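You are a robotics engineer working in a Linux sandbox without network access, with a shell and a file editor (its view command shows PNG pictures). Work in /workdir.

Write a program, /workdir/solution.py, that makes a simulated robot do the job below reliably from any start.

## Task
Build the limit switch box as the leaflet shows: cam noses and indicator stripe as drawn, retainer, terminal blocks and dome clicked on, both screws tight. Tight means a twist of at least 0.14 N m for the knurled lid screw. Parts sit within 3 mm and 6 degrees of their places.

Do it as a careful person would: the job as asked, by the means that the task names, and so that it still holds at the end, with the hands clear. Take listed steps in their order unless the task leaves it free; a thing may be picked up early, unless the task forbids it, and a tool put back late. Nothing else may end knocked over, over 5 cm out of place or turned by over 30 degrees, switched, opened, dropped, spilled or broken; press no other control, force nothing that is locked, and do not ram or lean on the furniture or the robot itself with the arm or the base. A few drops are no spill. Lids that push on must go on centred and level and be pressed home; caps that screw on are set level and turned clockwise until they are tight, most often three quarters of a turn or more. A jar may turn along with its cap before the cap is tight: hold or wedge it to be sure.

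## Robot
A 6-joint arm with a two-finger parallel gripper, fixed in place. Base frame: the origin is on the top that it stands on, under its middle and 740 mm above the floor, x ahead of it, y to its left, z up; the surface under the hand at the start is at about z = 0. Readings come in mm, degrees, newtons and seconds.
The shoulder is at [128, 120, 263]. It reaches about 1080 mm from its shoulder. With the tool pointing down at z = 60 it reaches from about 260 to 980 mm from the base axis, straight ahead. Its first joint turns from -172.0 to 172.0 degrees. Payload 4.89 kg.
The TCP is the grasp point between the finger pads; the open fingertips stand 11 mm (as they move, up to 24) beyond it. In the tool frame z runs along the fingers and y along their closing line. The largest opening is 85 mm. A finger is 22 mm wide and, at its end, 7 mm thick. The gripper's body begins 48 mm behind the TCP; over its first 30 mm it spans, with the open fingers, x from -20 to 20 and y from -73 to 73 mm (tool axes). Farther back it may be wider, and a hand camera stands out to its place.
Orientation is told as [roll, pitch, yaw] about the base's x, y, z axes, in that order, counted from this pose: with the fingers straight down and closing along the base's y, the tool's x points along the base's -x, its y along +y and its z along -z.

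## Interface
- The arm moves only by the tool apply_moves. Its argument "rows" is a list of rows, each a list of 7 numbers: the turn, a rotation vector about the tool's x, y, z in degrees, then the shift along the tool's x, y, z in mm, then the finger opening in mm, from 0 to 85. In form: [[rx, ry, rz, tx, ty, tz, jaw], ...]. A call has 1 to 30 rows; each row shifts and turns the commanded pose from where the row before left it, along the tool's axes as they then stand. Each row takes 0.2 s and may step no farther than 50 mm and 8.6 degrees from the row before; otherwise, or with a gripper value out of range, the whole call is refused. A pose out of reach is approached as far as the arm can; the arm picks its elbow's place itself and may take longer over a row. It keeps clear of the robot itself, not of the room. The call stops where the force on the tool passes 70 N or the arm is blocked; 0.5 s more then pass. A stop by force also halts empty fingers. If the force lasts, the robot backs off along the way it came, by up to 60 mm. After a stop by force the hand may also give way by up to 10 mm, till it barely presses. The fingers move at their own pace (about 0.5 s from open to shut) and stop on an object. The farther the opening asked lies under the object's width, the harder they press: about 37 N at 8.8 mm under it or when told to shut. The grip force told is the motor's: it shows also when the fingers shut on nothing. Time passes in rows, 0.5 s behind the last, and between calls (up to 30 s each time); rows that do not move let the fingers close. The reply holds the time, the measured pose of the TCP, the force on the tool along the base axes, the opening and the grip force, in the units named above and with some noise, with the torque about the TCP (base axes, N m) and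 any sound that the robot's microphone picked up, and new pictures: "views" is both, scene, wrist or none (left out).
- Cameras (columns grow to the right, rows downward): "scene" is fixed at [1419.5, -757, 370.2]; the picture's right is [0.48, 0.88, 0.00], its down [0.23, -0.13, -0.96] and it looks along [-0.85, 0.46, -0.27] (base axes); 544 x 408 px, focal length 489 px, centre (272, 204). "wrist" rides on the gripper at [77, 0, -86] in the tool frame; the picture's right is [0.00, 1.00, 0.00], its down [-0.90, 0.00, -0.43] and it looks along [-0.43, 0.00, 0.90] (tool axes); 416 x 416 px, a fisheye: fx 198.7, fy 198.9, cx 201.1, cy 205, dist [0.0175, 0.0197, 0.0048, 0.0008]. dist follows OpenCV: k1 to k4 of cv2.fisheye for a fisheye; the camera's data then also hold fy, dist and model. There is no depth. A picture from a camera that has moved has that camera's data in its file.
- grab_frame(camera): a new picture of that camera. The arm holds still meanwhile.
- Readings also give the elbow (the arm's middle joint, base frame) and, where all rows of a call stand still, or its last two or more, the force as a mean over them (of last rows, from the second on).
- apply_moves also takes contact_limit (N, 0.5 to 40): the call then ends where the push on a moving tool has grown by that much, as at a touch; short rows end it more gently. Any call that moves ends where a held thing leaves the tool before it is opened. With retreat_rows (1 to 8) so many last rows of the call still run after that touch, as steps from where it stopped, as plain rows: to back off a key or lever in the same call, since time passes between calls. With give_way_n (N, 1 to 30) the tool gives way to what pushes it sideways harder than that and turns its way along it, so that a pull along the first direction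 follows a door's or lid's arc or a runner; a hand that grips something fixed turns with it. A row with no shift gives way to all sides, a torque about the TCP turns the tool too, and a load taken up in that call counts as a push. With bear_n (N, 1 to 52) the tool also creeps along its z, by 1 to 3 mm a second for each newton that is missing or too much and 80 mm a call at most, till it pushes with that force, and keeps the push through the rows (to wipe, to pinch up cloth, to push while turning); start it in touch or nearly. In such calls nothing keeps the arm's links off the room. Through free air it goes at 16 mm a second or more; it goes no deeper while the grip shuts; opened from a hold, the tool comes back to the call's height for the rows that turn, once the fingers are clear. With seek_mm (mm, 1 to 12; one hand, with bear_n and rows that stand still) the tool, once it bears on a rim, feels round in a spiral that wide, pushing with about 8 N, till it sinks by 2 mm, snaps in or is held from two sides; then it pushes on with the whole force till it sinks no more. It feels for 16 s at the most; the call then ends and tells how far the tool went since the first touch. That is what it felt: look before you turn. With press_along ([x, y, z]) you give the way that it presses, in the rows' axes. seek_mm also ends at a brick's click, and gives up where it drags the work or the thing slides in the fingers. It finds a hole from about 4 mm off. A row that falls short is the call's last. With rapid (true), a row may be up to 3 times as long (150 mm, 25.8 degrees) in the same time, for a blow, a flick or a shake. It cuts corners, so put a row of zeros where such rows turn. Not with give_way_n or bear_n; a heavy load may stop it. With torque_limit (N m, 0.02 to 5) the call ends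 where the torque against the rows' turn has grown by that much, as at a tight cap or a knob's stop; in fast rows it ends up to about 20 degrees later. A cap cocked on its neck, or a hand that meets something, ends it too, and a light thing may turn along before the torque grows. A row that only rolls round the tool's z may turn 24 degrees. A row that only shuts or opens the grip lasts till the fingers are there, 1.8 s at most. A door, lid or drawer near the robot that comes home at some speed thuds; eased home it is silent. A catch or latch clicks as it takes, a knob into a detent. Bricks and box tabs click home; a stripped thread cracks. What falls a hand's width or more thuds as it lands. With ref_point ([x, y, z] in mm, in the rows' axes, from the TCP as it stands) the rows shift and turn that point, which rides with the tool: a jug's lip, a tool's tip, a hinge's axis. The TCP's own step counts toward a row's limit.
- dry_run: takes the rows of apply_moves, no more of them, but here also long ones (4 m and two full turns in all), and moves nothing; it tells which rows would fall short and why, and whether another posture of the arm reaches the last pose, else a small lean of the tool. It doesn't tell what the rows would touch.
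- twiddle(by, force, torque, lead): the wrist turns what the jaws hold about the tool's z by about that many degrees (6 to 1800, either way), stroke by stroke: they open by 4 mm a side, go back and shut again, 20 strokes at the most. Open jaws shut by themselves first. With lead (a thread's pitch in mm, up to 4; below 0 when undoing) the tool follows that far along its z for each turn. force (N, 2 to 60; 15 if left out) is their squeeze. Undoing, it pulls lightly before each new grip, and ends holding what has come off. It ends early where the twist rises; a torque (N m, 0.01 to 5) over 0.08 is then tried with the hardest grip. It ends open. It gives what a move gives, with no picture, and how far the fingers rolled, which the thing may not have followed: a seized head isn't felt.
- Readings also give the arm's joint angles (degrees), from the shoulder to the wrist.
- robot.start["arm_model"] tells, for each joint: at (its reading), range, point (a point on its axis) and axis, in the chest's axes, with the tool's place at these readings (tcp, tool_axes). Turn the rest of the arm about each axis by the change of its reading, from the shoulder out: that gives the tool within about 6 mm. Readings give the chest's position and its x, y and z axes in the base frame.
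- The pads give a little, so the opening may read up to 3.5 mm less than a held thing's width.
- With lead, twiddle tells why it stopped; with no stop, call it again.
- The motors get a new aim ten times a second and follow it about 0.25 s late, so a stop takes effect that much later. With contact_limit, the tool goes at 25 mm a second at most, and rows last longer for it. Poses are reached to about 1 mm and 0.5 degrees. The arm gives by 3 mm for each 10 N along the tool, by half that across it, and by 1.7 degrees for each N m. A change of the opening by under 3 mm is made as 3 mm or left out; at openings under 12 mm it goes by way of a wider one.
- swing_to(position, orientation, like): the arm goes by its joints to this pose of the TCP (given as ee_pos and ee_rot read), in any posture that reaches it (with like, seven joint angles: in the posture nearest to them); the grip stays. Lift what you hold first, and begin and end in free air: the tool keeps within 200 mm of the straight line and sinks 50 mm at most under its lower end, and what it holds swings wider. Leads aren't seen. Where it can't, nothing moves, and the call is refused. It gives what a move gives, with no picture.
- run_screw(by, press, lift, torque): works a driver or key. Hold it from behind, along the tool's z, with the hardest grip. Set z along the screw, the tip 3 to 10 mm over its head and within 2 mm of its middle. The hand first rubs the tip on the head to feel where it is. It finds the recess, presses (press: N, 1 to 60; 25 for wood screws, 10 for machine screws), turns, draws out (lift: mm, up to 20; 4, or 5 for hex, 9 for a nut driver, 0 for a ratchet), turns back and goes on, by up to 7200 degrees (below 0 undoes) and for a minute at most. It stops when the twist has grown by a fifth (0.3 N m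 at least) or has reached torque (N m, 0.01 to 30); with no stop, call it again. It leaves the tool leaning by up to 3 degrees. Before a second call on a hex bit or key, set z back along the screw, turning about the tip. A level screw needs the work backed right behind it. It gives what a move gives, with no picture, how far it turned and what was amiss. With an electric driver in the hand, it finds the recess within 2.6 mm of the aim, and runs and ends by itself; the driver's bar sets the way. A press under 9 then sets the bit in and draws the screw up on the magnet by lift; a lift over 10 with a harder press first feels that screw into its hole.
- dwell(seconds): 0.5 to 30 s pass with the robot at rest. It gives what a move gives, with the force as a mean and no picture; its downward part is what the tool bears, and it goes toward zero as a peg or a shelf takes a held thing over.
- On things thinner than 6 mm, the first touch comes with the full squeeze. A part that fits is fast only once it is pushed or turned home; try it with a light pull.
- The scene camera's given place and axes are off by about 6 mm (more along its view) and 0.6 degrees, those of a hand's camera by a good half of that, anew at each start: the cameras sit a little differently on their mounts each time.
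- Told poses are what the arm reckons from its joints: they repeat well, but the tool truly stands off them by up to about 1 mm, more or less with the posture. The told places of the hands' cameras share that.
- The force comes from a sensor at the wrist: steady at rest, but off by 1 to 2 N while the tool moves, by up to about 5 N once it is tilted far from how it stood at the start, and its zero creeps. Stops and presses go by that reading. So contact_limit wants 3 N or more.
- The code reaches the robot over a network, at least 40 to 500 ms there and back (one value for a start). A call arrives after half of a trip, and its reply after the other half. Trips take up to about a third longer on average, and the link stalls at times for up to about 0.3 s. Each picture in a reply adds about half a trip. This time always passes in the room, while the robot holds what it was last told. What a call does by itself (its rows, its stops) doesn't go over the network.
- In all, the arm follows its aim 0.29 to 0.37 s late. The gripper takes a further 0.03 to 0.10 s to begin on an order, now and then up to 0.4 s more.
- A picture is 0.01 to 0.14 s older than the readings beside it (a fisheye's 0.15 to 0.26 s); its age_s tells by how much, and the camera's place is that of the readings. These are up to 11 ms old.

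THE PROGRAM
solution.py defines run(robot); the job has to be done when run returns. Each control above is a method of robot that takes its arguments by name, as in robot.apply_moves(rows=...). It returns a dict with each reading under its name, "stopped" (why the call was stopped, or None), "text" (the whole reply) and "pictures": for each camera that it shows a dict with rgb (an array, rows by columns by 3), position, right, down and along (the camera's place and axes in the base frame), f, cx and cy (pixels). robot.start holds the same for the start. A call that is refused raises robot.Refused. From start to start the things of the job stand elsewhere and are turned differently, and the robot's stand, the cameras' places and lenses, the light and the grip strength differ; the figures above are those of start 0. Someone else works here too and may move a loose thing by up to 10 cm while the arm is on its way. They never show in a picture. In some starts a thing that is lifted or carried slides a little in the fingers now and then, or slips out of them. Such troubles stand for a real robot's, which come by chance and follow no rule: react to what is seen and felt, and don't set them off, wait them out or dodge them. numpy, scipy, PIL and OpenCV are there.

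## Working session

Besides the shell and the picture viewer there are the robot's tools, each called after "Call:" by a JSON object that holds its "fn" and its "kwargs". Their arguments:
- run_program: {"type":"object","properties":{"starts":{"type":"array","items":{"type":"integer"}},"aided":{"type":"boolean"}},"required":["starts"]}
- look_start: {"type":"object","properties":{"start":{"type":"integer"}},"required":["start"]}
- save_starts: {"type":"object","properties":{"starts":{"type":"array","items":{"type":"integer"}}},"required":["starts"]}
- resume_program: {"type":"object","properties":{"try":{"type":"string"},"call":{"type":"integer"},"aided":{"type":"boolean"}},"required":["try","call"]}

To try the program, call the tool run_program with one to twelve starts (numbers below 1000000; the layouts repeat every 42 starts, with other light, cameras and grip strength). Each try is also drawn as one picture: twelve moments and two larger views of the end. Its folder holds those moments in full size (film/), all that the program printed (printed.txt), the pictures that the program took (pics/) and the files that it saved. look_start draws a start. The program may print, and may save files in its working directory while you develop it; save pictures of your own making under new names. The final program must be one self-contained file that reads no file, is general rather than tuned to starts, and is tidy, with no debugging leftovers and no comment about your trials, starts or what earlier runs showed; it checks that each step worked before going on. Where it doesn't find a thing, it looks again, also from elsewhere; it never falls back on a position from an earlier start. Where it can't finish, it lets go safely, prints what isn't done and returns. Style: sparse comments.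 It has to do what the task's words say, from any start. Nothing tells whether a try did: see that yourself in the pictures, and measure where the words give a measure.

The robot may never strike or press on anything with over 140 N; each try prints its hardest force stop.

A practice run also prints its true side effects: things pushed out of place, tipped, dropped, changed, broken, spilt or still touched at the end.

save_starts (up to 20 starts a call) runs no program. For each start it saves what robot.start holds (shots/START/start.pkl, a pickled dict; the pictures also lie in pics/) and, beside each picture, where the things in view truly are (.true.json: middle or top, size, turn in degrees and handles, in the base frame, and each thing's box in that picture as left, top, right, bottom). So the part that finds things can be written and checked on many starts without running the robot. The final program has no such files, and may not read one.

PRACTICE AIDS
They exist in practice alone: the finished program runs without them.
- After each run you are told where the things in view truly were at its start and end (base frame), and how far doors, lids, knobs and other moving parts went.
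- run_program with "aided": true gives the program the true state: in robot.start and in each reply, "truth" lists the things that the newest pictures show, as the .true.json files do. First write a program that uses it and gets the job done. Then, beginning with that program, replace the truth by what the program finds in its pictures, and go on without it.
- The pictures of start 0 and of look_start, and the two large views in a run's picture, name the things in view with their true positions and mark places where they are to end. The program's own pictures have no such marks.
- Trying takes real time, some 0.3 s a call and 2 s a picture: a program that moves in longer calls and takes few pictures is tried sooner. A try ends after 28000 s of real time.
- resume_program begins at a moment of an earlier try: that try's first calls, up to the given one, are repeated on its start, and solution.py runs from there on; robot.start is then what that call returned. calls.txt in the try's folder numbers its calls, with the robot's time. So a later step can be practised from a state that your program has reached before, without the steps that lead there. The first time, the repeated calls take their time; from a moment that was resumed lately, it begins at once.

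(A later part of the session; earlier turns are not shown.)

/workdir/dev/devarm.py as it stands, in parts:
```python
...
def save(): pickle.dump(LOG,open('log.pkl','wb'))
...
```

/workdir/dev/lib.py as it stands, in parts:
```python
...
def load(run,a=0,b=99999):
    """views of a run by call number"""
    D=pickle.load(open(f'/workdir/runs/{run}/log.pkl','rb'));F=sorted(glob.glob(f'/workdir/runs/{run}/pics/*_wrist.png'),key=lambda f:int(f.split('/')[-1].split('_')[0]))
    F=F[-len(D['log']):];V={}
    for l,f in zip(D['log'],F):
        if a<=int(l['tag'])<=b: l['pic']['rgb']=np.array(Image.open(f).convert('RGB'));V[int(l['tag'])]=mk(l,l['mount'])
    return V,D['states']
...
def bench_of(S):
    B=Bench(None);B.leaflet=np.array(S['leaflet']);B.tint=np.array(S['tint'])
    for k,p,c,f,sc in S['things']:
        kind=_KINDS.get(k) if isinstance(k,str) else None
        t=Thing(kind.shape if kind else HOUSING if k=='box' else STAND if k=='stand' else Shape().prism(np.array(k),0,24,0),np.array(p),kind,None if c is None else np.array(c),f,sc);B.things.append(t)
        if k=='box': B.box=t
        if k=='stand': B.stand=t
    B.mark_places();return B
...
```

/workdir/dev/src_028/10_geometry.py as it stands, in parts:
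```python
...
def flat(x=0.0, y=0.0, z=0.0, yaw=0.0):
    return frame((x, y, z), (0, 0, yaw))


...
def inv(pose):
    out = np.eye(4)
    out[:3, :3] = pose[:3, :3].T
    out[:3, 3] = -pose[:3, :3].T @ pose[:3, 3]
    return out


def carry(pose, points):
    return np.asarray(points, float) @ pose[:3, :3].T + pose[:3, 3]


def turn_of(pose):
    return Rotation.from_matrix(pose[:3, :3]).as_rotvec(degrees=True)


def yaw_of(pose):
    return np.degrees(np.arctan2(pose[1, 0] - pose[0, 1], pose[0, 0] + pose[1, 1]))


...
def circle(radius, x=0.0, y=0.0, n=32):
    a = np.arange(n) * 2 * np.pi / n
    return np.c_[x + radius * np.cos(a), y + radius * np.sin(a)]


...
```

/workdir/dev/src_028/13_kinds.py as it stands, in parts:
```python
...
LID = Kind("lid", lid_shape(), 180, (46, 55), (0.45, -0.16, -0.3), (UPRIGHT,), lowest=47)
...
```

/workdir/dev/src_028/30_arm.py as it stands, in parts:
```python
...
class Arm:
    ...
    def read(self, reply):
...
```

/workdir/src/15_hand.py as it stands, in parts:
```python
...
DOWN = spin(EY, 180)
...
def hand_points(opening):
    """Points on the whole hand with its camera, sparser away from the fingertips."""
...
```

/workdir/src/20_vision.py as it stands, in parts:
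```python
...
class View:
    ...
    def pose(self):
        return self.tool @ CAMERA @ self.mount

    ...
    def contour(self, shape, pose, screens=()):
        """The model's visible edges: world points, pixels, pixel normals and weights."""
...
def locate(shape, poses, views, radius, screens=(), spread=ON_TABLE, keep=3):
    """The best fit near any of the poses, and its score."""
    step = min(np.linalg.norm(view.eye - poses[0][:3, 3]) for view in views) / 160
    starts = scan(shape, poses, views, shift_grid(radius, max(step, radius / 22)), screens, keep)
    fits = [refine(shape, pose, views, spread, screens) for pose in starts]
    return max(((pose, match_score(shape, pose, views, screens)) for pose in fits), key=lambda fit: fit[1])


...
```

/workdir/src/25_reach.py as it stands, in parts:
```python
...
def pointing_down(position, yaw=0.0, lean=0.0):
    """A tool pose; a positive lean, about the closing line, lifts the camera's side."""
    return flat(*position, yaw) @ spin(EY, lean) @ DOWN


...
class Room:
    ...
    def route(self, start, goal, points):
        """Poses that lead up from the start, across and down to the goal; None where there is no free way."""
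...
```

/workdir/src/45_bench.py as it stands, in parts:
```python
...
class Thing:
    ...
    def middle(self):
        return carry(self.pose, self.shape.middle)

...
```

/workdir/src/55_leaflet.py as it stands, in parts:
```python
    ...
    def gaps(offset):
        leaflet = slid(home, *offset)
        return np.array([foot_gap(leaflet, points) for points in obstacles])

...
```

```bash
cd /workdir && cat src/20_vision.py src/40_find.py
```

```text
# ---------------------------------------------------------------- pictures

def sample(image, pixels):
    """The image's values at pixel places, zero outside it."""
    places = pixels.reshape(-1, 2).astype(np.float32)
    width = min(len(places), 4096)
    grid = np.resize(places, (-(-len(places) // width), width, 2))
    values = cv2.remap(image, grid, None, cv2.INTER_LINEAR).reshape(-1, *image.shape[2:])
    return values[:len(places)].reshape(pixels.shape[:-1] + image.shape[2:])


def widened(image, cells):
    return cv2.dilate(image, cv2.getStructuringElement(cv2.MORPH_ELLIPSE, (2 * cells + 1,) * 2))


class View:
    """A fisheye picture, the hand's pose when it was taken, and the camera's true seat on its mount."""

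    def __init__(self, picture, tool, opening, mount):
        self.rgb = picture["rgb"].astype(np.float32)
        self.smooth = cv2.GaussianBlur(self.rgb, (0, 0), 0.7)
        self.focal = np.array([picture["f"], picture["fy"]])
        self.centre = np.array([picture["cx"], picture["cy"]])
        self.dist = np.r_[1, picture["dist"]][::-1]
        self.tool, self.opening, self.mount = tool, opening, mount

    @property
    def pose(self):
        return self.tool @ CAMERA @ self.mount

    @property
    def eye(self):
        return self.pose[:3, 3]

    def pixels(self, local):
        radius = np.maximum(np.hypot(local[..., 0], local[..., 1]), 1e-6)
        angle = np.arctan2(radius, local[..., 2])
        scale = np.minimum(angle * np.polyval(self.dist, angle * angle), 3) / radius
        return self.centre + self.focal * local[..., :2] * scale[..., None]

    def project(self, points):
        return self.pixels(carry(inv(self.pose), points))

    def inside(self, pixels, margin=5):
        height, width = self.rgb.shape[:2]
        return ((pixels > margin).all(-1) & (pixels < [width - margin, height - margin]).all(-1)
                & (np.linalg.norm(pixels - self.centre, axis=-1) < 1.11 * self.focal[0] - margin))

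    def silhouette(self, shape, pose, margin=0):
        mask = np.zeros(self.rgb.shape[:2], np.uint8)
        for corners in shape.corners:
            low, high = np.split(corners, 2)
            points = np.vstack([corners, (low + high) / 2, (corners + np.roll(corners, 1, 0)) / 2])
            local = carry(inv(self.pose) @ pose, points)
            if local[:, 2].max() > 0:
                local[:, 2] = np.maximum(local[:, 2], 1)
                cv2.fillConvexPoly(mask, np.round(hull(self.pixels(local))).astype(np.int32), 1)
        return widened(mask, margin) > 0

    def ball(self, centre, radius):
        mask = np.zeros(self.rgb.shape[:2], np.uint8)
        local = carry(inv(self.pose), centre)
        size = self.focal[0] * np.arcsin(min(1, radius / np.linalg.norm(local)))
        return cv2.circle(mask, np.round(self.pixels(local)).astype(int).tolist(), int(size), 1, -1)

    def would_show(self, tool, points):
        """Which points a picture with the hand at this other pose would show."""
        pixels = self.pixels(carry(inv(tool @ CAMERA @ self.mount), points))
        return sample(self.clear.astype(np.float32), pixels) > 0.99

    def clear(self):
        """The pixels that show the room and not the hand."""
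        rows, columns = np.indices(self.rgb.shape[:2])
        hand = self.silhouette(hand_shape(self.opening), self.tool, 9)
        return self.inside(np.dstack([columns, rows]), 3) & ~hand & (rows < self.centre[1] + 110)

    def tensor(self):
        gx, gy = (cv2.Sobel(self.smooth, cv2.CV_32F, *d, scale=0.125) for d in ((1, 0), (0, 1)))
        xx, yy, xy = (gx * gx).sum(2), (gy * gy).sum(2), (gx * gy).sum(2)
        return np.dstack([xx - yy, 2 * xy]) / (np.sqrt((xx + yy) * (xx + yy + 15 ** 2)) + 4)[..., None]

    def contour(self, shape, pose, screens=()):
        """The model's visible edges: world points, pixels, pixel normals and weights."""
        screens = [*screens, (hand_shape(self.opening), self.tool)]
        local, along, weight, outline = shape.edges(pose, self.eye, screens)
        points = carry(pose, local)
        pixels = self.project(points)
        step = self.project(carry(pose, local + along)) - pixels
        normals = unit(step) @ np.array([[0.0, 1.0], [-1.0, 0.0]])
        size = np.linalg.norm(step, axis=1)
        keep = self.inside(pixels) & (size > 40 / np.linalg.norm(points - self.eye, axis=1))
        # A crease that nearly coincides with an outline can't be told from it.
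        inner, outer = np.flatnonzero(keep & ~outline), np.flatnonzero(keep & outline)
        if len(inner) and len(outer):
            delta = pixels[outer][None] - pixels[inner][:, None]
            across = np.abs((delta * normals[inner][:, None]).sum(2))
            near = (across < 2.5) & ((delta ** 2).sum(2) < 9 + (shape.spacing * size[inner, None] / 2) ** 2)
            keep[inner[(near & (np.abs(normals[inner] @ normals[outer].T) > 0.9)).any(1)]] = False
        return points[keep], pixels[keep], normals[keep], weight[keep]

    def seek(self, pixels, normals, reach):
        """Offsets along the normals to the likeliest picture edges, and how plain those edges are."""
        steps = np.arange(-reach - 1, reach + 1.01, 0.5)
        line = pixels[:, None] + normals[:, None] * steps[:, None]
        side = normals[:, None, ::-1] * [1, -1]
        colours = sample(self.smooth, np.stack([line - side, line, line + side])).mean(0)
        slope = np.linalg.norm(colours[:, 2:] - colours[:, :-2], axis=2)
        mid = slope[:, 1:-1]
        peak = (mid >= slope[:, :-2]) & (mid > slope[:, 2:])
        rank = peak * np.sqrt(mid) * np.exp(-(steps[2:-2] / reach) ** 2)
        i, row = rank.argmax(1), np.arange(len(pixels))
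        a, b, c = slope[row, i], slope[row, i + 1], slope[row, i + 2]
        offset = steps[i + 2] + 0.25 * (a - c) / np.minimum(a - 2 * b + c, -1e-6)
        found = peak[row, i]
        return np.where(found, offset, 0), found * b ** 2 / (b ** 2 + 15 ** 2)

    def flow(self, points, normals, pivot):
        """How pixels move along their normals as the points shift (mm) or turn (degrees) about the pivot."""
        base = self.project(points)
        shift = np.stack([((self.project(points + 0.01 * e) - base) * normals).sum(1) for e in np.eye(3)], 1) * 100
        return np.c_[shift, np.radians(np.cross(points - pivot, shift))]

    def agreement(self, pixels, normals):
        """How strongly the picture changes across these normals, less how it changes along them."""
        field = sample(self.tensor, pixels)
        return (field[..., 0] * (normals[:, 0] ** 2 - normals[:, 1] ** 2)
                + field[..., 1] * 2 * normals[:, 0] * normals[:, 1])


def nudged(pose, step, pivot):
    return frame(pivot + step[:3], step[3:]) @ frame(-pivot) @ pose


def match_score(shape, pose, views, screens=()):
    """The share of the model's visible edges that the pictures show, from 0 to 1."""
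    total = count = 0.0
    for view in views:
        _, pixels, normals, weight = view.contour(shape, pose, screens)
        if len(pixels):
            offset, plain = view.seek(pixels, normals, 2)
            aligned = np.clip(view.agreement(pixels + normals * offset[:, None], normals) * 4, 0, 1)
            total += (weight * np.sqrt(plain) * aligned * np.exp(-(offset / 1.1) ** 2)).sum()
            count += weight.sum()
    return total / (count + 5)


def refine(shape, pose, views, spread, screens=(), reaches=(3, 2, 1.5, 1.5), axes=np.eye(3)):
    """Pulls the model onto the pictures' edges. spread: the doubt in mm and degrees about the given axes."""
    basis, prior = np.kron(np.eye(2), axes) * spread, pose
    for reach in reaches:
        pivot = carry(pose, shape.middle)
        rows = []
        for view in views:
            points, pixels, normals, weight = view.contour(shape, pose, screens)
            if len(points):
                offset, plain = view.seek(pixels, normals, reach)
                rows.append(np.c_[view.flow(points, normals, pivot) @ basis, offset, weight * plain])
        if not rows:
            break
        gone = np.r_[pivot - carry(prior, shape.middle), turn_of(pose @ inv(prior))]
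        step = robust_step(np.vstack(rows), reach, np.linalg.pinv(basis) @ gone)
        pose = nudged(pose, basis @ step, pivot)
    return pose


def robust_step(rows, reach, gone):
    """Solves rows of [slopes, offset, weight] for a step in units of the prior's spread."""
    slopes, offset, weight = rows[:, :-2], rows[:, -2], rows[:, -1]
    step = np.zeros(slopes.shape[1])
    for _ in range(5):
        trust = weight / (1 + ((offset - slopes @ step) / (0.35 * reach)) ** 2)
        step = np.linalg.solve(slopes.T @ (slopes * trust[:, None]) + np.eye(len(step)),
                               slopes.T @ (trust * offset) - gone)
    return step


def shift_grid(radius, step, a=EX, b=EY):
    line = np.arange(-int(radius / step), int(radius / step) + 1) * step
    grid = np.array([u * a + v * b for u in line for v in line])
    return grid[np.linalg.norm(grid, axis=1) <= radius + 1e-6]


def scan(shape, poses, views, shifts, screens=(), keep=3):
    """The poses, each at its best shift, whose edges agree best with the pictures."""
    found = []
    for pose in poses:
        total, count = np.zeros(len(shifts)), 8.0
        for view in views:
            points, pixels, normals, weight = view.contour(shape, pose, screens)
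            some = slice(None, None, 1 + len(points) // 160)
            points, pixels, normals, weight = points[some], pixels[some], normals[some], weight[some]
            if len(points):
                slopes = np.stack([view.project(points + e) - pixels for e in np.eye(3)])
                total += view.agreement(pixels + np.tensordot(shifts, slopes, 1), normals) @ weight
                count += weight.sum()
        best = total.argmax()
        found.append((total[best] / count, frame(shifts[best]) @ pose))
    return [pose for _, pose in sorted(found, key=lambda item: -item[0])[:keep]]


ON_TABLE, NEAR_TABLE = np.array([3, 3, 0.5, 0, 0, 10]), np.array([3, 3, 1, 0, 0, 10])


def locate(shape, poses, views, radius, screens=(), spread=ON_TABLE, keep=3):
    """The best fit near any of the poses, and its score."""
    step = min(np.linalg.norm(view.eye - poses[0][:3, 3]) for view in views) / 160
    starts = scan(shape, poses, views, shift_grid(radius, max(step, radius / 22)), screens, keep)
    fits = [refine(shape, pose, views, spread, screens) for pose in starts]
    return max(((pose, match_score(shape, pose, views, screens)) for pose in fits), key=lambda fit: fit[1])


def calibrate_roughly(shape, pose, views):
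    """Shifts the camera's seat so that the thing stands on the table, and at one place, in all views."""
    guesses = [pose @ flat(z=z, yaw=yaw) for z in (-7, 0, 7) for yaw in (0, 180)]
    fits = [locate(shape, guesses, [view], 18, spread=np.array([3, 3, 4, 0, 0, 5])) for view in views]
    slopes = np.vstack([np.c_[np.eye(3, 2), -view.pose[:3, :3]] for view in views])
    seen = np.concatenate([fit[:3, 3] for fit, _ in fits])
    trust = np.repeat([score ** 3 for _, score in fits], 3)
    x, y, *shift = np.linalg.lstsq(slopes * trust[:, None], seen * trust, rcond=None)[0]
    views[0].mount[:3, 3] += shift
    return flat(x, y, 0, yaw_of(max(fits, key=lambda fit: fit[1])[0]))


def calibrate(shape, pose, views):
    """Finds the camera's seat on its mount together with the pose of a fixed thing seen from many sides."""
    spread = np.array([3, 3, 0.3, 0.05, 0.05, 3, 4, 4, 4, 0.4, 0.4, 0.4])
    pose, mount = calibrate_roughly(shape, pose, views), views[0].mount
    for reach in (3, 3, 2, 2, 1.5, 1.5):
        pivot, rows = carry(pose, shape.middle), []
        for view in views:
            points, pixels, normals, weight = view.contour(shape, pose)
            offset, plain = view.seek(pixels, normals, reach)
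            seat = -view.flow(points, normals, view.eye) @ np.kron(np.eye(2), view.pose[:3, :3])
            rows.append(np.c_[np.c_[view.flow(points, normals, pivot), seat] * spread, offset, weight * plain])
        gone = np.r_[0, 0, pose[2, 3], turn_of(pose @ flat(yaw=-yaw_of(pose)))[:2], 0, mount[:3, 3], turn_of(mount)]
        step = robust_step(np.vstack(rows), reach, gone / spread) * spread
        pose = nudged(pose, step[:6], pivot)
        mount[:] = mount @ frame(step[6:9], step[9:])
    return pose


# ---------------------------------------------------------------- finding the large things

def tones(rgb):
    """Lightness, and how much greener and bluer than red a colour is, on a log scale."""
    red, green, blue = np.moveaxis(np.log(rgb + 14), -1, 0)
    return np.stack([(red + green + blue) / 3, green - red, blue - red], -1)


def table_tint(views):
    """The table's colour under this light: it is the bluest large thing in view."""
    seen = np.vstack([tones(cv2.blur(view.rgb, (5, 5)))[view.clear & (view.rgb.max(2) < 253)] for view in views])
    seen = seen[(seen[:, 0] > 4.3) & (seen[:, 2] > seen[:, 1] + 0.03)]
    return np.median(seen[seen[:, 2] > 0.7 * np.percentile(seen[:, 2], 85)], axis=0) * [0, 1, 1]


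def open_view(view, things=()):
    """The pixels in which neither the robot nor any of these things hides the table."""
    hidden = view.silhouette(ROBOT_BODY, np.eye(4), 2).astype(np.uint8)
    for link, radius in zip(posture(view.tool[None])[3][0, :17], LINK_RADII):
        hidden |= view.ball(link, radius + 15)
    for shape, pose in things:
        hidden |= view.silhouette(shape, pose, 2)
    return view.clear & (hidden == 0)


def blueness(colours, tint):
    """1 where the tones are the table's, 0 where they are not."""
    _, green, blue = np.moveaxis(colours - tint, -1, 0)
    return np.clip(np.minimum((blue + 0.6 * tint[2]) / 0.06, (0.2 - np.abs(green)) / 0.05), 0, 1)


def paleness(view, tint):
    """1 where the picture is white or grey, -1 where it shows the table, and a little under 0 for other colours."""
    colours = tones(view.smooth)
    light, green, blue = np.moveaxis(colours - tint, -1, 0)
    pale = np.min([(-0.2 - blue) / 0.06, (0.4 * blue - green) / 0.04, (blue + 0.75) / 0.1, light / 0.2 - 20], axis=0)
    return np.clip(pale, -0.2 - 0.8 * blueness(colours, tint), 1).astype(np.float32)


def leaflet_scores(guesses, views, maps, margin):
    """For rows of x, y and yaw: how pale the pictures are within the leaflet's outline and not around it."""
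    across, up = np.linspace(-210 + margin, 210 - margin, 5), np.linspace(margin, 305 - margin, 4)
    within = np.vstack([carry(BOARD, [(x, y, 0) for x in across for y in up]), [(x, 190 - margin, 0) for x in across]])
    rim = [(x, 305 + margin, 0) for x in across] + [(s * (210 + margin), y, 0) for s in (1, -1) for y in up]
    around = np.vstack([carry(BOARD, rim), [(x, y, 0) for x in across for y in (-margin, 190 + margin)]])
    points = np.vstack([within, around])
    sign = np.repeat([1, -1], [len(within), len(around)])
    poses = np.tile(np.eye(4), (len(guesses), 1, 1))
    poses[:, :3, :3] = Rotation.from_rotvec(guesses[:, 2:] * EZ, degrees=True).as_matrix()
    poses[:, :2, 3] = guesses[:, :2]
    world = points @ poses[:, :3, :3].transpose(0, 2, 1) + poses[:, None, :3, 3]
    total = 0
    for view, pale in zip(views, maps):
        values = sample(pale, view.project(world)) * sign
        # The foot hides the surroundings of the board, and the board those of the foot.
        eye = ((view.eye - poses[:, :3, 3])[:, None] @ poses[:, :3, :3])
        hidden = np.zeros(values.shape, bool)
        for plane, depth in ((BOARD, 305), (np.eye(4), 190)):
            start, end = carry(inv(plane), eye), carry(inv(plane), points)
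            hit = start + (end - start) * (start[..., 2:] / (start[..., 2:] - end[:, 2:] + 1e-6))
            hidden |= (np.abs(hit[..., 0]) < 210) & (np.abs(hit[..., 1] - depth / 2) < depth / 2)
        total += (values * ((sign > 0) | ~hidden)).sum(1)
    return total


def best_apart(guesses, scores, count, spacing):
    """The best rows of x, y and yaw that differ from each other by the spacing."""
    chosen, left = [], guesses[np.argsort(-scores)]
    while len(left) and len(chosen) < count:
        chosen.append(left[0])
        left = left[(np.abs(np.c_[left[:, :2] - left[0, :2], wrap(left[:, 2] - left[0, 2])]) > spacing).any(1)]
    return np.array(chosen)


def find_leaflet(views, tint):
    """The leaflet's pose, and a score that is over 0.5 where it is plain to see."""
    pale = [paleness(view, tint) * open_view(view) for view in views]
    guesses = np.array(list(itertools.product(range(100, 1000, 45), range(-900, 800, 45), range(0, 360, 15))), float)
    step = np.array([45, 45, 15])
    for blur, margin, count in ((6, 45, 24), (4, 25, 10), (2, 12, 5), (1, 6, 3)):
        maps = [cv2.GaussianBlur(image, (0, 0), blur) for image in pale]
        chosen = best_apart(guesses, leaflet_scores(guesses, views, maps, margin), count, step * 1.5)
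        step = step / 2.5
        guesses = (chosen[:, None] + np.array(list(itertools.product(range(-3, 4), repeat=3))) * step).reshape(-1, 3)
    # Seen along its board, it looks much like itself turned round.
    turned = [[*carry(flat(x, y, 0, yaw), (0, 195, 0))[:2], yaw + 180] for x, y, yaw in chosen]
    chosen, fits = np.vstack([chosen, turned]), []
    for (x, y, yaw), fill in zip(chosen, leaflet_scores(chosen, views, maps, margin) / len(views)):
        pose = refine(LEAFLET, flat(x, y, 0, yaw), views, np.array([10, 10, 0.1, 0, 0, 3]), reaches=(5, 4, 3, 2, 2))
        fits.append((pose, match_score(LEAFLET, pose, views) * np.clip(fill / 12, 0, 1)))
    return max(fits, key=lambda fit: fit[1])


# ---------------------------------------------------------------- the table seen from above

GROUND_CELL = 2.5
GROUND = np.dstack(np.meshgrid(np.arange(-100, 1200, GROUND_CELL), np.arange(-1100, 900, GROUND_CELL), 6.0))


def sight(eye, points):
    """How well a camera shows these places on the table: 1 when straight down from 400 mm."""
    distance = np.linalg.norm(eye - points, axis=-1)
    steep = (eye[2] - points[..., 2]) / distance
    return np.minimum((steep * 400 / distance) ** 2, 1.5) * (steep > 0.5)


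def from_above(views, images, things):
    """The mean of the views' images at each place of the table, and how well that place was seen."""
    total, seen = 0, np.zeros(GROUND.shape[:2])
    for view, image in zip(views, images):
        pixels = view.project(GROUND)
        weight = sight(view.eye, GROUND) * (sample(open_view(view, things).astype(np.float32), pixels) > 0.99)
        total = total + sample(image.astype(np.float32), pixels).reshape(*weight.shape, -1) * weight[..., None]
        seen += weight
    return total / (seen[..., None] + 0.01), seen


def patches(mask):
    count, labels = cv2.connectedComponents(mask.astype(np.uint8))
    return [labels == label for label in range(1, count)]


def pale_patches(views, tint, things):
    """The poses of large, pale, oblong patches, with x along their length."""
    pale = from_above(views, [paleness(view, tint) for view in views], things)[0][..., 0]
    found = []
    for patch in patches(cv2.morphologyEx((pale > 0.4).astype(np.uint8), cv2.MORPH_OPEN, np.ones((7, 7)))):
        middle, size, angle = cv2.minAreaRect(GROUND[patch][:, :2].astype(np.float32))
        rim = pale[(widened(patch.astype(np.uint8), 12) > 0) & ~patch]
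        if 100 < max(size) < 230 and 22 < min(size) < 150 and (rim < -0.5).mean() > 0.15:
            found.append(flat(*middle, 0, angle + 90 * (size[1] > size[0])))
    return found


def contrast(view, tint, things):
    """Per pixel: the tones less those of the surroundings, how far they stand out, and whether that is the table."""
    size = int(8000 / view.eye[2]) * 2 + 1
    shown = open_view(view, things)[..., None].astype(np.float32)
    spread = cv2.blur(np.dstack([view.rgb * shown, shown]), (2 * size,) * 2)
    filled = np.where(shown > 0, view.rgb, spread[..., :3] / (spread[..., 3:] + 1e-4))
    ground = tones(cv2.medianBlur(filled.astype(np.uint8), size).astype(np.float32))
    difference = tones(view.smooth) - ground
    light, green, blue = np.moveaxis(difference, -1, 0)
    size = np.linalg.norm([np.maximum(2.5 * light, -light), 6 * green, 6 * blue], axis=0)
    # Shadows and the fixture's plate are darker than the table, and as blue or a little bluer.
    size[(light < -0.15) & (np.abs(green - 0.03) < 0.09) & (np.abs(blue - 0.1) < 0.13)] = 0
    return np.dstack([difference, np.minimum(size, 1), blueness(ground, tint)])


def small_spots(views, tint, things):
    """The outline and colour of each small thing on the table, and how well each place was seen."""
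    image, seen = from_above(views, [contrast(view, tint, things) for view in views], things)
    found = []
    for patch in patches(cv2.morphologyEx((image[..., 3] > 0.62).astype(np.uint8), cv2.MORPH_OPEN, np.ones((3, 3)))):
        if 18 < patch.sum() < 1200 and image[patch, 4].mean() > 0.5:
            outline, difference = hull(GROUND[patch][:, :2]), image[patch, :3]
            size = np.linalg.norm(difference, axis=1)
            colour = difference[size > np.percentile(size, 60)].mean(0)
            if np.ptp(outline, axis=0).max() < 170 and (np.linalg.norm(colour[1:]) > 0.18 or colour[0] < -0.5):
                found.append((outline, colour))
    return found, seen


def colour_of(shape, pose, views):
    """The tones of a thing in close pictures, less those of the table around it."""
    differences = []
    for view in views:
        mask = view.silhouette(shape, pose).astype(np.uint8)
        within = (cv2.erode(mask, np.ones((3, 3))) > 0) & view.clear
        around = (widened(mask, 28) > widened(mask, 14)) & view.clear
        if within.any() and around.any():
            colours = tones(view.smooth)
            ground = colours[around]
            ground = np.median(ground[ground[:, 2] >= np.median(ground[:, 2])], axis=0)
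            differences.append(np.median(colours[within], axis=0) - ground)
    return np.mean(differences, axis=0) if differences else np.zeros(3)


FREE = np.array([2, 2, 3, 5, 5, 5])


def best_lie(kind, place, radius, views, screens):
    """How a part of this kind would lie near this place to look like the pictures, and how well it would."""
    fits = []
    for rank, turn in enumerate(kind.rests):
        poses = [frame(place) @ pose for pose in kind.resting(turn)]
        pose, score = locate(kind.shape, poses, views, radius, screens, keep=4)
        fits.append((pose, score - 0.03 * (rank > 0)))
    pose, score = max(fits, key=lambda fit: fit[1])
    # It may lie askew on something else.
    askew = refine(kind.shape, pose, views, FREE, screens, reaches=(5, 4, 3, 2, 1.5))
    propped = (carry(askew, kind.shape.points) - carry(pose, kind.shape.points))[:, 2].max() > 5
    askew_score = match_score(kind.shape, askew, views, screens) - (0.02 if kind is SCREW and propped else 0.12)
    return (askew, askew_score) if askew_score > score else (pose, score)
```

```bash
cd /workdir && cat > /tmp/a.py <<'E'
exec(open('dev/lib.py').read())
V,S=load('033_start247',564,576)
B=bench_of(S[13]);lid=[t for t in B.things if t.kind is LID][0]
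for t in B.things: print(t.kind and t.kind.name,t.middle,t.fixed)
scr=min((t for t in B.things if not t.fixed),key=lambda t:np.linalg.norm(t.middle[:2]-[480,-280]));B.things.remove(scr)
room=B.room()
a=pointing_down((491.7,-293.3,58),105.3);b=pointing_down((326.9,-410,59.8),80.4)
pts=hand_points(21)
path=room.route(a,b,pts)
for p in path: print(p[:3,3],round(yaw_of(p@DOWN)))
def gap(T,P=pts): 
    g=lid.shape.gap(carry(inv(lid.pose)@T,P));return round(g.min(),1),P[g.argmin()]
print(gap(pointing_down((491.9,-293.6,27.7),105.3),hand_points(35)),gap(pointing_down((491.9,-293.6,27.7),105.3)),gap(a))
tt=np.arange(0,3,.02)
W=np.array([a,*path]);P=np.c_[W[:,:3,3],[yaw_of(w@DOWN) for w in W]]
A=np.array([np.interp(tt,np.arange(len(W))*.2,P[:,i]) for i in range(4)]).T
for tau in (0.02,0.12,.25):
    x=A[0].copy();o=[]
    for r in A:
        x+=(r-x)*.02/tau;o.append(gap(pointing_down(x[:3],x[3]))[0])
    print(tau,min(o),o[:60:4])
E
python3 /tmp/a.py
```

```text
None [ 550.75 -369.67   37.19] True
None [ 766.83 -253.04   11.97] True
bush [ 550.91 -370.52   25.22] True
shaft [ 550.79 -370.89   55.88] True
red cam [ 548.21 -369.47   40.09] True
spacer [ 551.77 -369.56   48.36] True
indicator drum [ 704.51 -313.04    7.14] False
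lid screw [ 483.82 -283.41    6.59] False
None [ 857.5 -252.5   12. ] False
None [ 538.75 -201.25   12.  ] False
green cam [ 551.19 -372.69   58.95] True
microswitch [ 513.71 -370.26   39.24] True
insulator [ 510.24 -369.74   48.55] True
microswitch [ 513.48 -370.21   55.96] True
retainer [ 510.36 -370.3    67.34] True
blue terminal block [ 588.84 -369.93   34.67] True
yellow terminal block [ 588.08 -391.98   34.29] True
None [ 852.5  -263.75   12.  ] False
grey terminal block [ 588.52 -347.9    35.41] True
lid [ 550.93 -369.65   62.04] True
[ 491.7 -293.3  114.8] 105
[ 461.98 -322.52  114.8 ] 100
[ 430.37 -348.9   114.8 ] 95
[ 397.15 -372.33  114.8 ] 90
[ 362.57 -392.72  114.8 ] 85
[ 326.9 -410.   114.8] 80
[ 326.9 -410.    59.8] 80
(np.float64(14.2), array([ 20.  ,  18.5 , -14.82])) (np.float64(12.0), array([ 20.  ,  11.5 , -13.77])) (np.float64(12.4), array([ 20.  ,  11.5 , -13.77]))
0.02 12.4 [np.float64(12.4), np.float64(16.9), np.float64(20.6), np.float64(18.2), np.float64(13.0), np.float64(13.1), np.float64(17.7), np.float64(21.2), np.float64(24.6), np.float64(36.5), np.float64(50.1), np.float64(55.6), np.float64(60.0), np.float64(72.1), np.float64(81.0)]
0.12 9.2 [np.float64(12.4), np.float64(12.4), np.float64(17.8), np.float64(20.3), np.float64(16.2), np.float64(9.2), np.float64(11.2), np.float64(15.3), np.float64(20.8), np.float64(22.9), np.float64(33.5), np.float64(47.0), np.float64(55.5), np.float64(58.4), np.float64(69.3)]
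0.25 5.0 [np.float64(12.4), np.float64(12.4), np.float64(12.4), np.float64(19.7), np.float64(19.6), np.float64(13.8), np.float64(7.9), np.float64(5.5), np.float64(12.8), np.float64(18.0), np.float64(21.5), np.float64(28.6), np.float64(40.7), np.float64(51.6), np.float64(56.1)]
```

```bash
cd /workdir && cat > /tmp/a.py <<'E'
exec(open('dev/lib.py').read())
V,S=load('033_start247',547,700)
B=bench_of(S[13]);lid=[t for t in B.things if t.kind is LID][0]
ims=[]
for k,v in V.items():
    if len(v.contour(lid.shape,lid.pose)[1])<100: continue
    p,s=locate(lid.shape,[lid.pose@flat(z=z,yaw=y) for y in range(-12,13,2) for z in (0,4)],[v],6,(),np.array([2,2,2,2,2,3]),keep=5)
    o=inv(lid.pose)@p;print(k,round(s,2),o[:3,3],turn_of(o))
for k in (564,566,576,587):
    v=V[k];im=cv2.resize(v.rgb.astype(np.uint8),None,fx=2,fy=2,interpolation=cv2.INTER_CUBIC)
    _,px,nr,w=v.contour(lid.shape,lid.pose,())
    for p in px[::2]*2+.5: cv2.circle(im,(int(p[0]*8),int(p[1]*8)),8,(255,0,255),-1,cv2.LINE_AA,3)
    ims.append(im[:700])
Image.fromarray(np.vstack([np.hstack(ims[i:i+2]) for i in range(0,len(ims),2)])).save('v/a.jpg',quality=85)
E
python3 /tmp/a.py
```

```text
547 0.8 [ 0.13 -0.19 -0.16] [-0.21 -0.06  0.01]
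549 0.67 [-0.11 -0.31  0.2 ] [-1.49 -0.14 -0.17]
551 0.71 [-1.22 -0.11 -0.35] [-0.01  0.49  0.42]
553 0.58 [-0.43 -0.53  0.4 ] [ 0.3  -0.46  0.35]
555 0.45 [-1.02 -1.32 -0.91] [ 0.56 -0.37 -0.03]
562 0.62 [-0.18  0.11  0.41] [ 0.09  0.48 -0.2 ]
564 0.59 [-0.04 -1.18  0.35] [ 0.17 -0.49  0.57]
566 0.72 [ 2.32 -0.05  2.12] [-0.12  1.15 -0.48]
576 0.63 [ 3.47 -0.28  3.22] [ 0.81  1.62 -0.5 ]
578 0.62 [0.49 4.58 3.87] [0.51 0.25 4.72]
580 0.6 [ 1.73 -1.96 -1.12] [ 0.22  0.66 -0.71]
587 0.68 [3.02 0.08 3.23] [ 0.1   1.46 -0.14]
617 0.73 [ 6.1  -4.49  5.01] [ 0.02 -0.19  9.56]
619 0.75 [ 6.09 -4.8   4.27] [ 0.2  -0.12  9.53]
627 0.71 [ 4.15 -5.13  4.73] [ 0.29 -0.21 10.91]
629 0.74 [ 4.43 -5.32  3.81] [ 0.31 -0.25 10.77]
645 0.63 [ 5.06 -6.68  4.83] [-1.08  0.07 11.53]
649 0.63 [ 5.17 -6.33  5.23] [-1.07 -0.06 10.99]
653 0.63 [ 5.61 -4.13  5.01] [ 1.3  -0.12  9.98]
656 0.71 [ 4.33 -5.76  3.15] [-0.34 -0.19 10.98]
684 0.65 [ 2.94 -3.53  3.39] [ 1.25 -0.79  9.21]
686 0.59 [ 5.66 -6.65  4.09] [-1.27  0.05 10.88]
690 0.62 [ 5.64 -6.64  4.65] [-0.66  0.01 10.84]
693 0.7 [ 4.1  -5.51  2.81] [ 0.11 -0.1  11.03]
```

View /workdir/v/a.jpg

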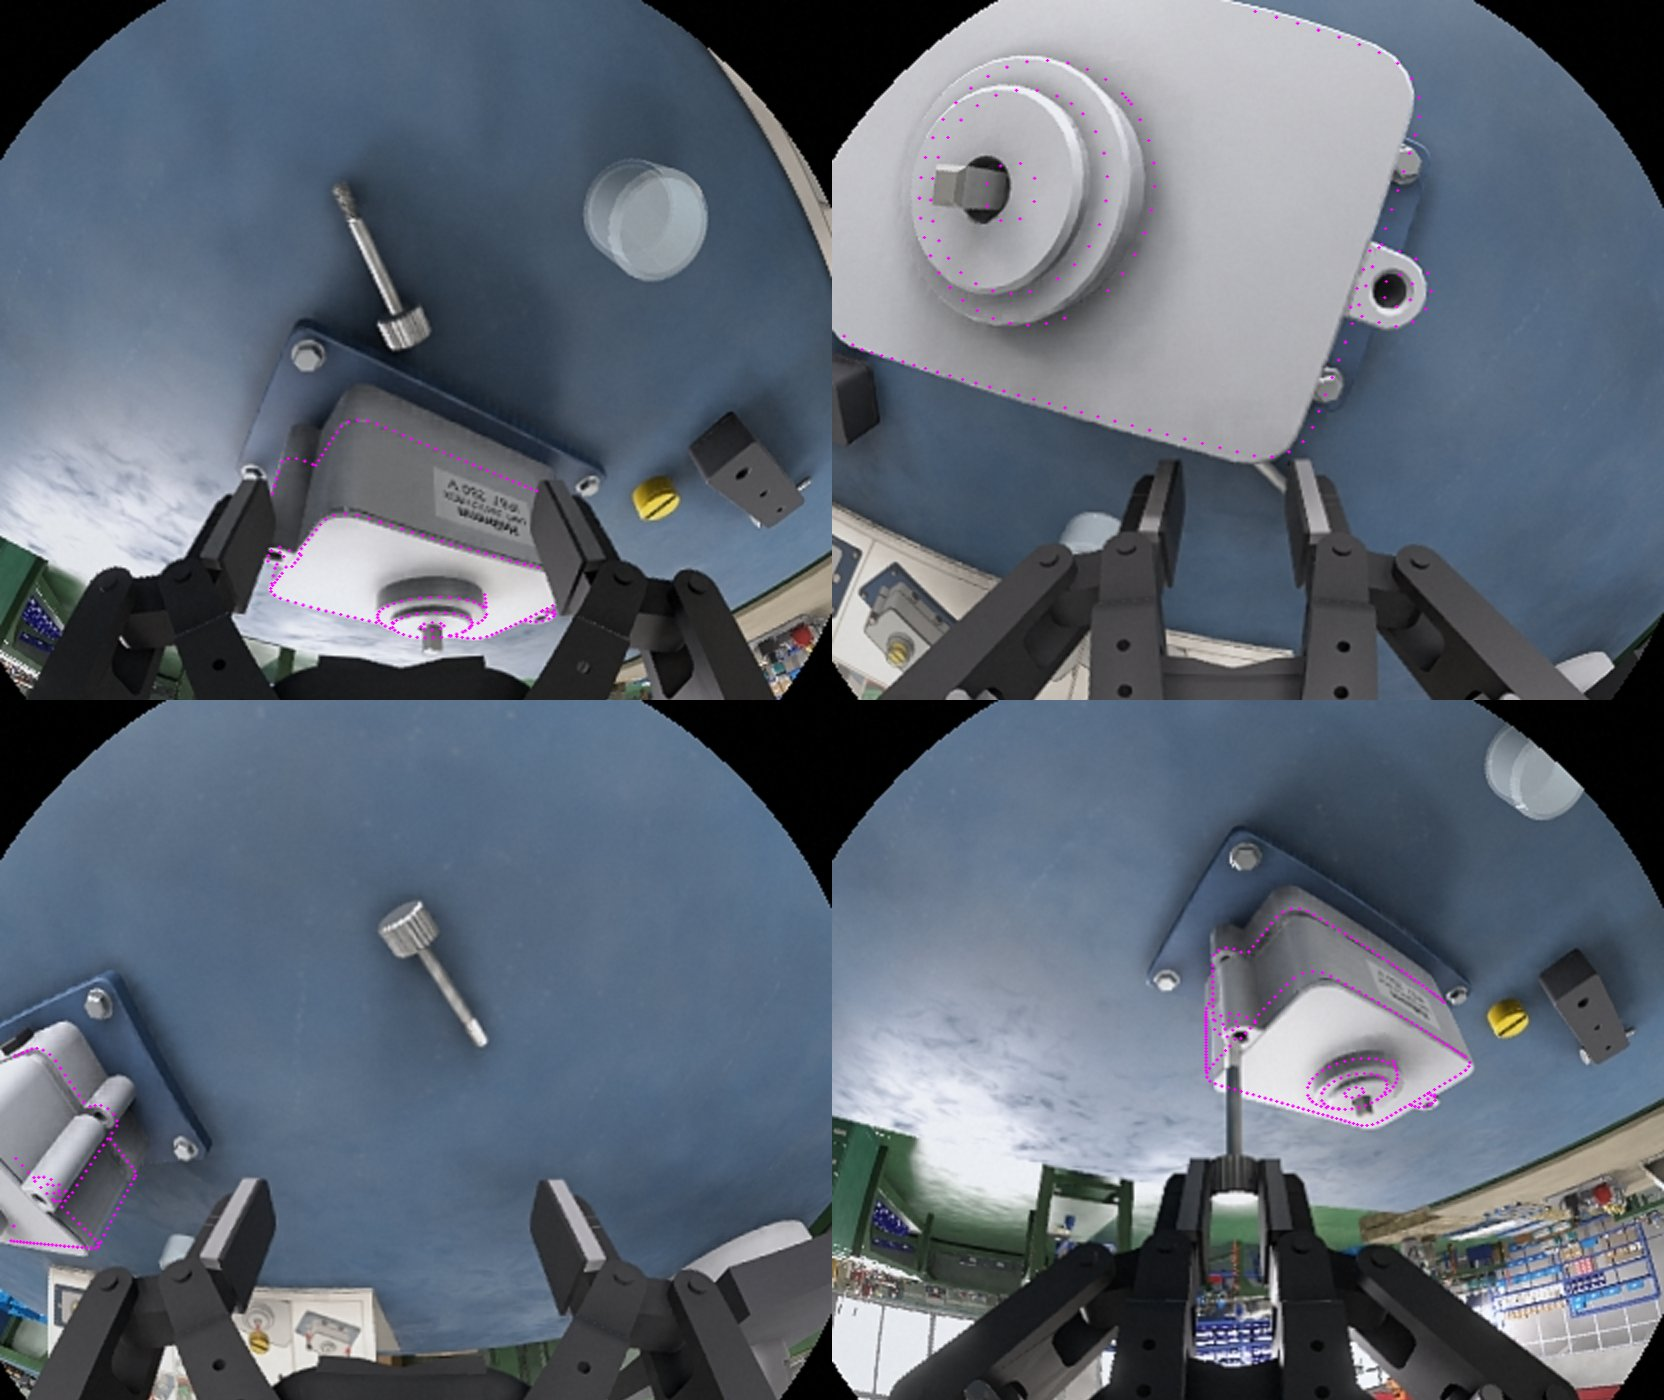

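```bash
cd /workdir && cat > /tmp/a.py <<'E'
import glob,re,numpy as np
np.set_printoptions(suppress=True,precision=2,linewidth=200)
ins=[];gaps=[];dr=[];dabs=[]
for f in sorted(glob.glob('runs/0[23][0-9]_*/trace.txt')):
    if int(f[5:8])<26: continue
    cp=0
    for l in open(f):
        if 'CHECKPOINT' in l: cp=int(l.split()[3])
        n=[float(x) for x in re.findall(r'-?\d+\.?\d*',l)]
        if cp==12 and 'inspect lid' in l: ins.append(n[1:8])
        if cp==12 and ' gap ' in l: gaps.append(n[1])
        if cp in(13,14,15,16) and ' drift ' in l: dr.append((cp,n[1],*n[2:5],f[5:17]))
        if ' dab ' in l and '247' not in f: dabs.append(n[-1])
ins=np.array(ins);print(len(ins),ins.min(0),ins.max(0));print(np.sort(ins[:,3]));print(np.sort(gaps))
for c in (13,14,15,16): print(c,np.sort([d[1] for d in dr if d[0]==c and '247' not in d[-1]])[:14])
print([d for d in dr if d[1]<.5 and d[0]<15])
print(np.sort(dabs))
E
python3 /tmp/a.py; for s in 237 249 357 246 244 241; do echo == $s; bash dev/brief.sh 033_start$s | cut -c1-170; done
```

```text
57 [ 0.24 -2.2  -0.6  -0.7  -1.5  -1.5  -0.9 ] [0.82 2.3  2.   4.7  1.7  0.8  2.4 ]
[-0.7 -0.6 -0.6 -0.6 -0.5 -0.5 -0.5 -0.5 -0.5 -0.5 -0.4 -0.4 -0.4 -0.4 -0.4 -0.4 -0.4 -0.4 -0.4 -0.4 -0.4 -0.3 -0.3 -0.3 -0.3 -0.3 -0.3 -0.3 -0.3 -0.3 -0.3 -0.2 -0.2 -0.2 -0.2 -0.2 -0.2 -0.2 -0.2
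 -0.2 -0.2 -0.2 -0.1 -0.1 -0.1 -0.1 -0.1 -0.  -0.   0.  -0.   0.2  0.3  0.4  1.9  2.8  4.7]
[-0.8 -0.7 -0.6 -0.6 -0.6 -0.5 -0.5 -0.4 -0.4 -0.4 -0.4 -0.4 -0.4 -0.4 -0.4 -0.4 -0.4 -0.4 -0.4 -0.3 -0.3 -0.3 -0.3 -0.3 -0.3 -0.3 -0.3 -0.2 -0.2 -0.2 -0.2 -0.2 -0.2 -0.2 -0.2 -0.2 -0.2 -0.2 -0.1
 -0.1 -0.1 -0.1 -0.  -0.  -0.  -0.  -0.   0.1  0.1  0.1  0.2  0.4  0.6  3.5  3.6  3.7  3.9  4.3 27.2]
13 [0.44 0.47 0.5  0.53 0.54 0.55 0.55 0.56 0.56 0.56 0.57 0.57 0.57 0.57]
14 [0.49 0.54 0.55 0.55 0.57 0.58 0.58 0.58 0.58 0.59 0.59 0.6  0.6  0.6 ]
15 [0.49 0.54 0.55 0.56 0.56 0.57 0.57 0.58 0.58 0.58 0.58 0.59 0.59 0.59]
16 [0.5  0.51 0.51 0.52 0.52 0.52 0.52 0.53 0.54 0.54 0.54 0.54 0.54 0.55]
[(14, 0.49, -0.0, -0.5, 0.3, '027_start82/'), (13, 0.44, -0.7, 0.8, 0.6, '029_start202'), (13, 0.47, -0.9, 0.5, 0.5, '032_start202'), (13, 0.35, 0.3, -1.1, 1.2, '033_start247'), (14, 0.27, 0.3, -0.2, 0.1, '033_start247'), (14, 0.22, 0.0, 0.3, 0.3, '033_start247'), (14, 0.21, -0.4, -1.0, -0.4, '033_start247'), (14, 0.32, 0.8, -0.1, 0.4, '033_start247'), (14, 0.27, 0.5, -0.3, 0.2, '033_start247'), (14, 0.31, 0.6, -0.2, 0.3, '033_start247'), (14, 0.3, 0.6, 0.0, 0.4, '033_start247')]
[-1.1 -1.  -0.6 -0.5 -0.5 -0.4 -0.3 -0.2 -0.1  0.   0.   0.   0.   0.   0.1  0.1  0.1  0.2  0.2  0.7  0.9  0.9  6.1  6.4  6.4  6.8  7.   7.   7.1  7.1  7.1  7.1  7.1  7.2  7.3  7.4  7.4  7.4  7.5
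  7.5  7.7  7.8  7.8  7.9  8.   8.   8.   8.   8.   8.1  8.1  8.1  8.1  8.1  8.1  8.1  8.1  8.2  8.2  8.2  8.2  8.2  8.2  8.3  8.5  8.5  8.5  8.5  8.6  8.6  8.7  8.7  8.7  8.7  8.7  8.8  8.9  8.9
  8.9  9.   9.   9.1  9.1  9.2  9.2  9.2  9.2  9.2  9.2  9.2  9.3  9.3  9.3  9.5  9.5  9.5  9.5  9.5  9.5  9.6  9.6  9.6  9.6  9.6  9.6  9.6  9.7  9.7  9.8  9.9 10.  10.2 11.3 11.6]
== 237
# 113 examine [ 752.5 -333.8   12. ] {bush:(0.02 -0.09), retainer:(0.03 -0.11), yellow t:(0.02 -0.08), indicato:(0.02 -0.08)}
# 140 inspect bush 0.48 [5.2 0.8 4.4] [-0.4  0.3  0. ]
# 149 MISHAP the bush has slid in the fingers
# 184 pre 0.34 0.49 [-0.5  0.4 -0. ]
# 218 inspect bush 0.69 [ 1.  -1.8  5.3] [-0.2 -0.2 -0. ]
# 230 inspect bush 0.73 [ 1.  -1.7 -0.6] [-0.3  0.  -0. ]
241 apply_m {n:5, j:0} t=504.9 p=[666.2, -258.3, 126.8] F=[-0.14, 0.27, -0.25] o=0.0 stopped in row 5: the held thing left the tool; the commanded pose is now the measure
# 241 MISHAP the shaft has left the fingers
# 252 examine [ 666.  -257.6   50.4] {shaft:(0.4 0.4)}
# 252 found shaft [ 666.  -256.7    4.1] -5 0 0.4
# 333 hold 1 0.49 [-2.  -0.5 -0. ] [-0.   0.   0.2]
# 349 inspect green cam 0.59 [-0.   1.9  1.6] [-0.3  0.  -1.2]
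# 359 hold 1 0.44 [-2.  -0.2 -0. ] [-0.  -0.   0.7]
# 452 hold 1 0.59 [-1.7 -0.6 -0. ] [-0.   0.  -0.3]
# 484 pre 0.63 0.48 [-2.   0.3 -0.1]
# 503 hold 1 0.53 [-1.4 -0.5 -0. ] [-0.  -0.   0.6]
# 662 FORCED skew [-0.4 -1.5]
# 663 hold 1 0.43 [-0.1 -1.6  0. ] [ 0.  -0.  -2.9]
# 663 MISHAP the lid screw has slid in the fingers
# 683 dab (0 0) 9.7
# 685 dab (2 0) 9.6
# 687 dab (-2 0) 8.5
# 689 dab (1 1.7) 9.6
# 691 dab (-1 -1.7) 8.9
# 693 dab (-1 1.7) 8.8
# 695 dab (1 -1.7) 9.6
# 697 dab (3.8 0) 9.3
# 699 dab (-3.8 0) 7.4
# 700 MISHAP the lid screw does not go in
# 719 dab (0 0) 8.0
# 721 dab (2 0) 9.9
# 723 dab (-2 0) 9.8
# 725 dab (1 1.7) 10.0
# 727 dab (-1 -1.7) -0.6
# 746 inspect lid screw 0.66 [ 0.5 -1.5  0.2] [-0.4 -0.8  0. ]
# 770 hold 1 0.51 [-1.3 -3.7 -1.4] [ 1.7  0.  -1.6]
# 772 FORCED skew [0.8 0.8]
# 776 dab (0 0) 9.7
# 778 dab (2 0) 11.6
# 780 dab (-2 0) 10.2
# 782 dab (1 1.7) 11.3
# 784 dab (-1 -1.7) 0.1
== 249
# 89 inspect bush 0.68 [ 0.3 -0.4  5.7] [-0.1  0.2  0. ]
# 107 pre 0.36 0.48 [-0.2 -0.  -0. ]
# 250 MISHAP the arm finds no free way
# 276 MISHAP the arm finds no free way
# 298 MISHAP the arm finds no free way
320 apply_m {n:20, j:48} t=680.7 p=[194.9, -231.0, 110.9] F=[0.2, -1.0, 2.0] o=48.3 out of reach, approached as far as the arm can: row 16 (row 16: the arm would meet the
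# 320 MISHAP the arm was stopped on its way
321 apply_m {n:22, j:85} t=685.4 p=[167.8, -206.1, 122.1] F=[0.1, -0.6, 1.1] o=85.1 out of reach, approached as far as the arm can: row 19 (row 19: the arm would meet the
# 598 pre 0.5 0.65 [ 1.8 -0.5  0.1]
# 618 FORCED skew [-2.2  2.1]
# 622 dab (0 0) 8.1
# 624 dab (2 0) 8.1
# 626 dab (-2 0) 8.2
# 628 dab (1 1.7) 8.1
# 630 dab (-1 -1.7) 8.1
# 632 dab (-1 1.7) 8.2
# 634 dab (1 -1.7) 8.3
# 636 dab (3.8 0) 6.4
# 638 dab (-3.8 0) 7.8
# 639 MISHAP the lid screw does not go in
# 714 FORCED skew [4.  1.7]
# 715 hold 1 0.57 [-0.2 -2.2 -0. ] [ 0.   0.  -4.2]
# 718 dab (0 0) 9.2
# 720 dab (2 0) 9.5
# 722 dab (-2 0) 9.5
# 724 dab (1 1.7) 9.5
# 726 dab (-1 -1.7) 9.5
# 728 dab (-1 1.7) 9.6
# 730 dab (1 -1.7) 9.6
# 732 dab (3.8 0) 9.6
# 734 dab (-3.8 0) 9.5
# 735 MISHAP the lid screw does not go in
== 357
15 apply_m {n:13, j:85} t=34.8 p=[142.2, 353.5, 599.2] F=[0.1, -0.1, -0.8] o=85.3 out of reach, approached as far as the arm can: row 10 (row 10: the arm would meet the r
17 apply_m {n:19, j:85} t=36.6 p=[141.5, 353.1, 599.2] F=[0.4, -0.2, -1.1] o=85.3 out of reach, approached as far as the arm can: row 4 (row 4: the arm would meet the rob
19 apply_m {n:28, j:85} t=37.9 p=[141.5, 353.1, 599.3] F=[0.7, 0.0, -1.1] o=85.3 out of reach, approached as far as the arm can: row 1 (row 1: the arm would meet the robo
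# 157 inspect shaft 0.4 [ 0.1 -0.3 -1.2] [ 0.2  0.3 -0.8]
# 256 inspect microswitch 0.39 [ 0.1 -0.3  1.1] [-0.5  0.1  0.3]
# 324 pre 0.02 0.72 [ 2.4  2.5 -0. ]
# 324 MISHAP the retainer is not where it was
# 328 examine [ 185.8 -108.9    5.2] {retainer:(0.13 -0.0)}
# 468 found grey terminal block [717.8 200.8  -1.3] 9 0 0.43
# 539 FORCED skew [-0.5 -3.2]
# 543 dab (0 0) 9.3
# 545 dab (2 0) 9.3
# 547 dab (-2 0) 9.0
# 549 dab (1 1.7) -1.0
# 595 hold 1 0.7 [ 0.5 -2.   0.6] [ 2.1  0.  -1.9]
# 597 FORCED skew [-3.2 -1.5]
# 601 dab (0 0) 8.1
# 603 dab (2 0) 8.2
# 605 dab (-2 0) 8.2
# 607 dab (1 1.7) 8.0
# 609 dab (-1 -1.7) 8.1
# 611 dab (-1 1.7) 8.0
# 613 dab (1 -1.7) 8.1
# 615 dab (3.8 0) 7.9
# 617 dab (-3.8 0) 8.1
# 618 MISHAP the lid screw does not go in
# 637 dab (0 0) 7.1
# 639 dab (2 0) 8.2
# 641 dab (-2 0) 8.9
# 643 dab (1 1.7) 0.2
# 653 inspect lid screw 0.57 [-1.5 -0.6  2.9] [-0.2  1.1  0. ]
# 696 found dome [281.4 -52.4  -1.7] 1 0 0.43
== 246
# 132 MISHAP the shaft has sunk in the fingers
# 144 inspect shaft 0.35 [-2.2  3.8  4.6] [ 0.3 -0.1 -0.1]
# 146 pre 0.39 0.35 [-0.7  0.2 -0. ]
# 166 inspect shaft 0.35 [-2.   1.5  5.1] [-1.3 -0.6 -1.9]
# 168 pre 0.38 0.35 [-0.1  1.3  0. ]
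# 188 inspect shaft 0.31 [-2.2 -0.6  3.9] [-1.7 -0.9  0.6]
# 203 gap 72.0 [ 0.1 -0.4]
# 240 inspect spacer 0.66 [0.4 1.7 0.4] [-0.4  0.  -0. ]
# 280 inspect green cam 0.65 [-2.5 -0.5  0.8] [-0.1 -0.2 -1.6]
# 331 examine [832.5  45.   12. ] {microswi:(0.21 0.15)}
# 533 pre 0.54 0.5 [-0.2 -1.4 -0.2]
# 609 FORCED skew [-1.  -0.5]
# 644 MISHAP the lid screw has sunk in the fingers
# 660 FORCED skew [ 1. -1.]
# 664 dab (0 0) 8.0
# 666 dab (2 0) 8.5
# 668 dab (-2 0) 9.1
# 670 dab (1 1.7) 9.2
# 672 dab (-1 -1.7) -0.0
== 244
# 164 drag [27. 18.  0.]
# 372 found blue terminal block [751.4 -88.1   6.9] 94 90 0.44
# 462 pre 0.42 0.52 [-1.5 -1.  -0.3]
# 555 FORCED skew [1.6 0.2]
# 559 dab (0 0) 7.4
# 561 dab (2 0) 7.7
# 563 dab (-2 0) 7.4
# 565 dab (1 1.7) 8.7
# 567 dab (-1 -1.7) 6.1
# 569 dab (-1 1.7) 7.0
# 571 dab (1 -1.7) 7.8
# 573 dab (3.8 0) 8.5
# 575 dab (-3.8 0) 8.6
# 576 MISHAP the lid screw does not go in
# 591 hold 1 0.68 [ 0.3 -1.4  0.3] [ 1.5  0.  -1.4]
# 667 FORCED skew [1.  0.9]
# 671 dab (0 0) 7.5
# 673 dab (2 0) 0.9
== 241
# 69 inspect bush 0.71 [ 0.3 -0.4  5.9] [-0.3 -0.4 -0. ]
# 443 FORCED skew [-1.8  1.1]
# 447 dab (0 0) 8.9
# 449 dab (2 0) 7.1
# 451 dab (-2 0) 8.7
# 453 dab (1 1.7) 7.0
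# 455 dab (-1 -1.7) 8.5
# 457 dab (-1 1.7) 8.7
# 459 dab (1 -1.7) 8.7
# 461 dab (3.8 0) 7.1
# 463 dab (-3.8 0) 8.7
# 464 MISHAP the lid screw does not go in
# 528 FORCED skew [ 0.7 -0.1]
# 543 inspect lid screw 0.64 [-1.5 -0.3  2.9] [-0.2  0.9 -0. ]
```

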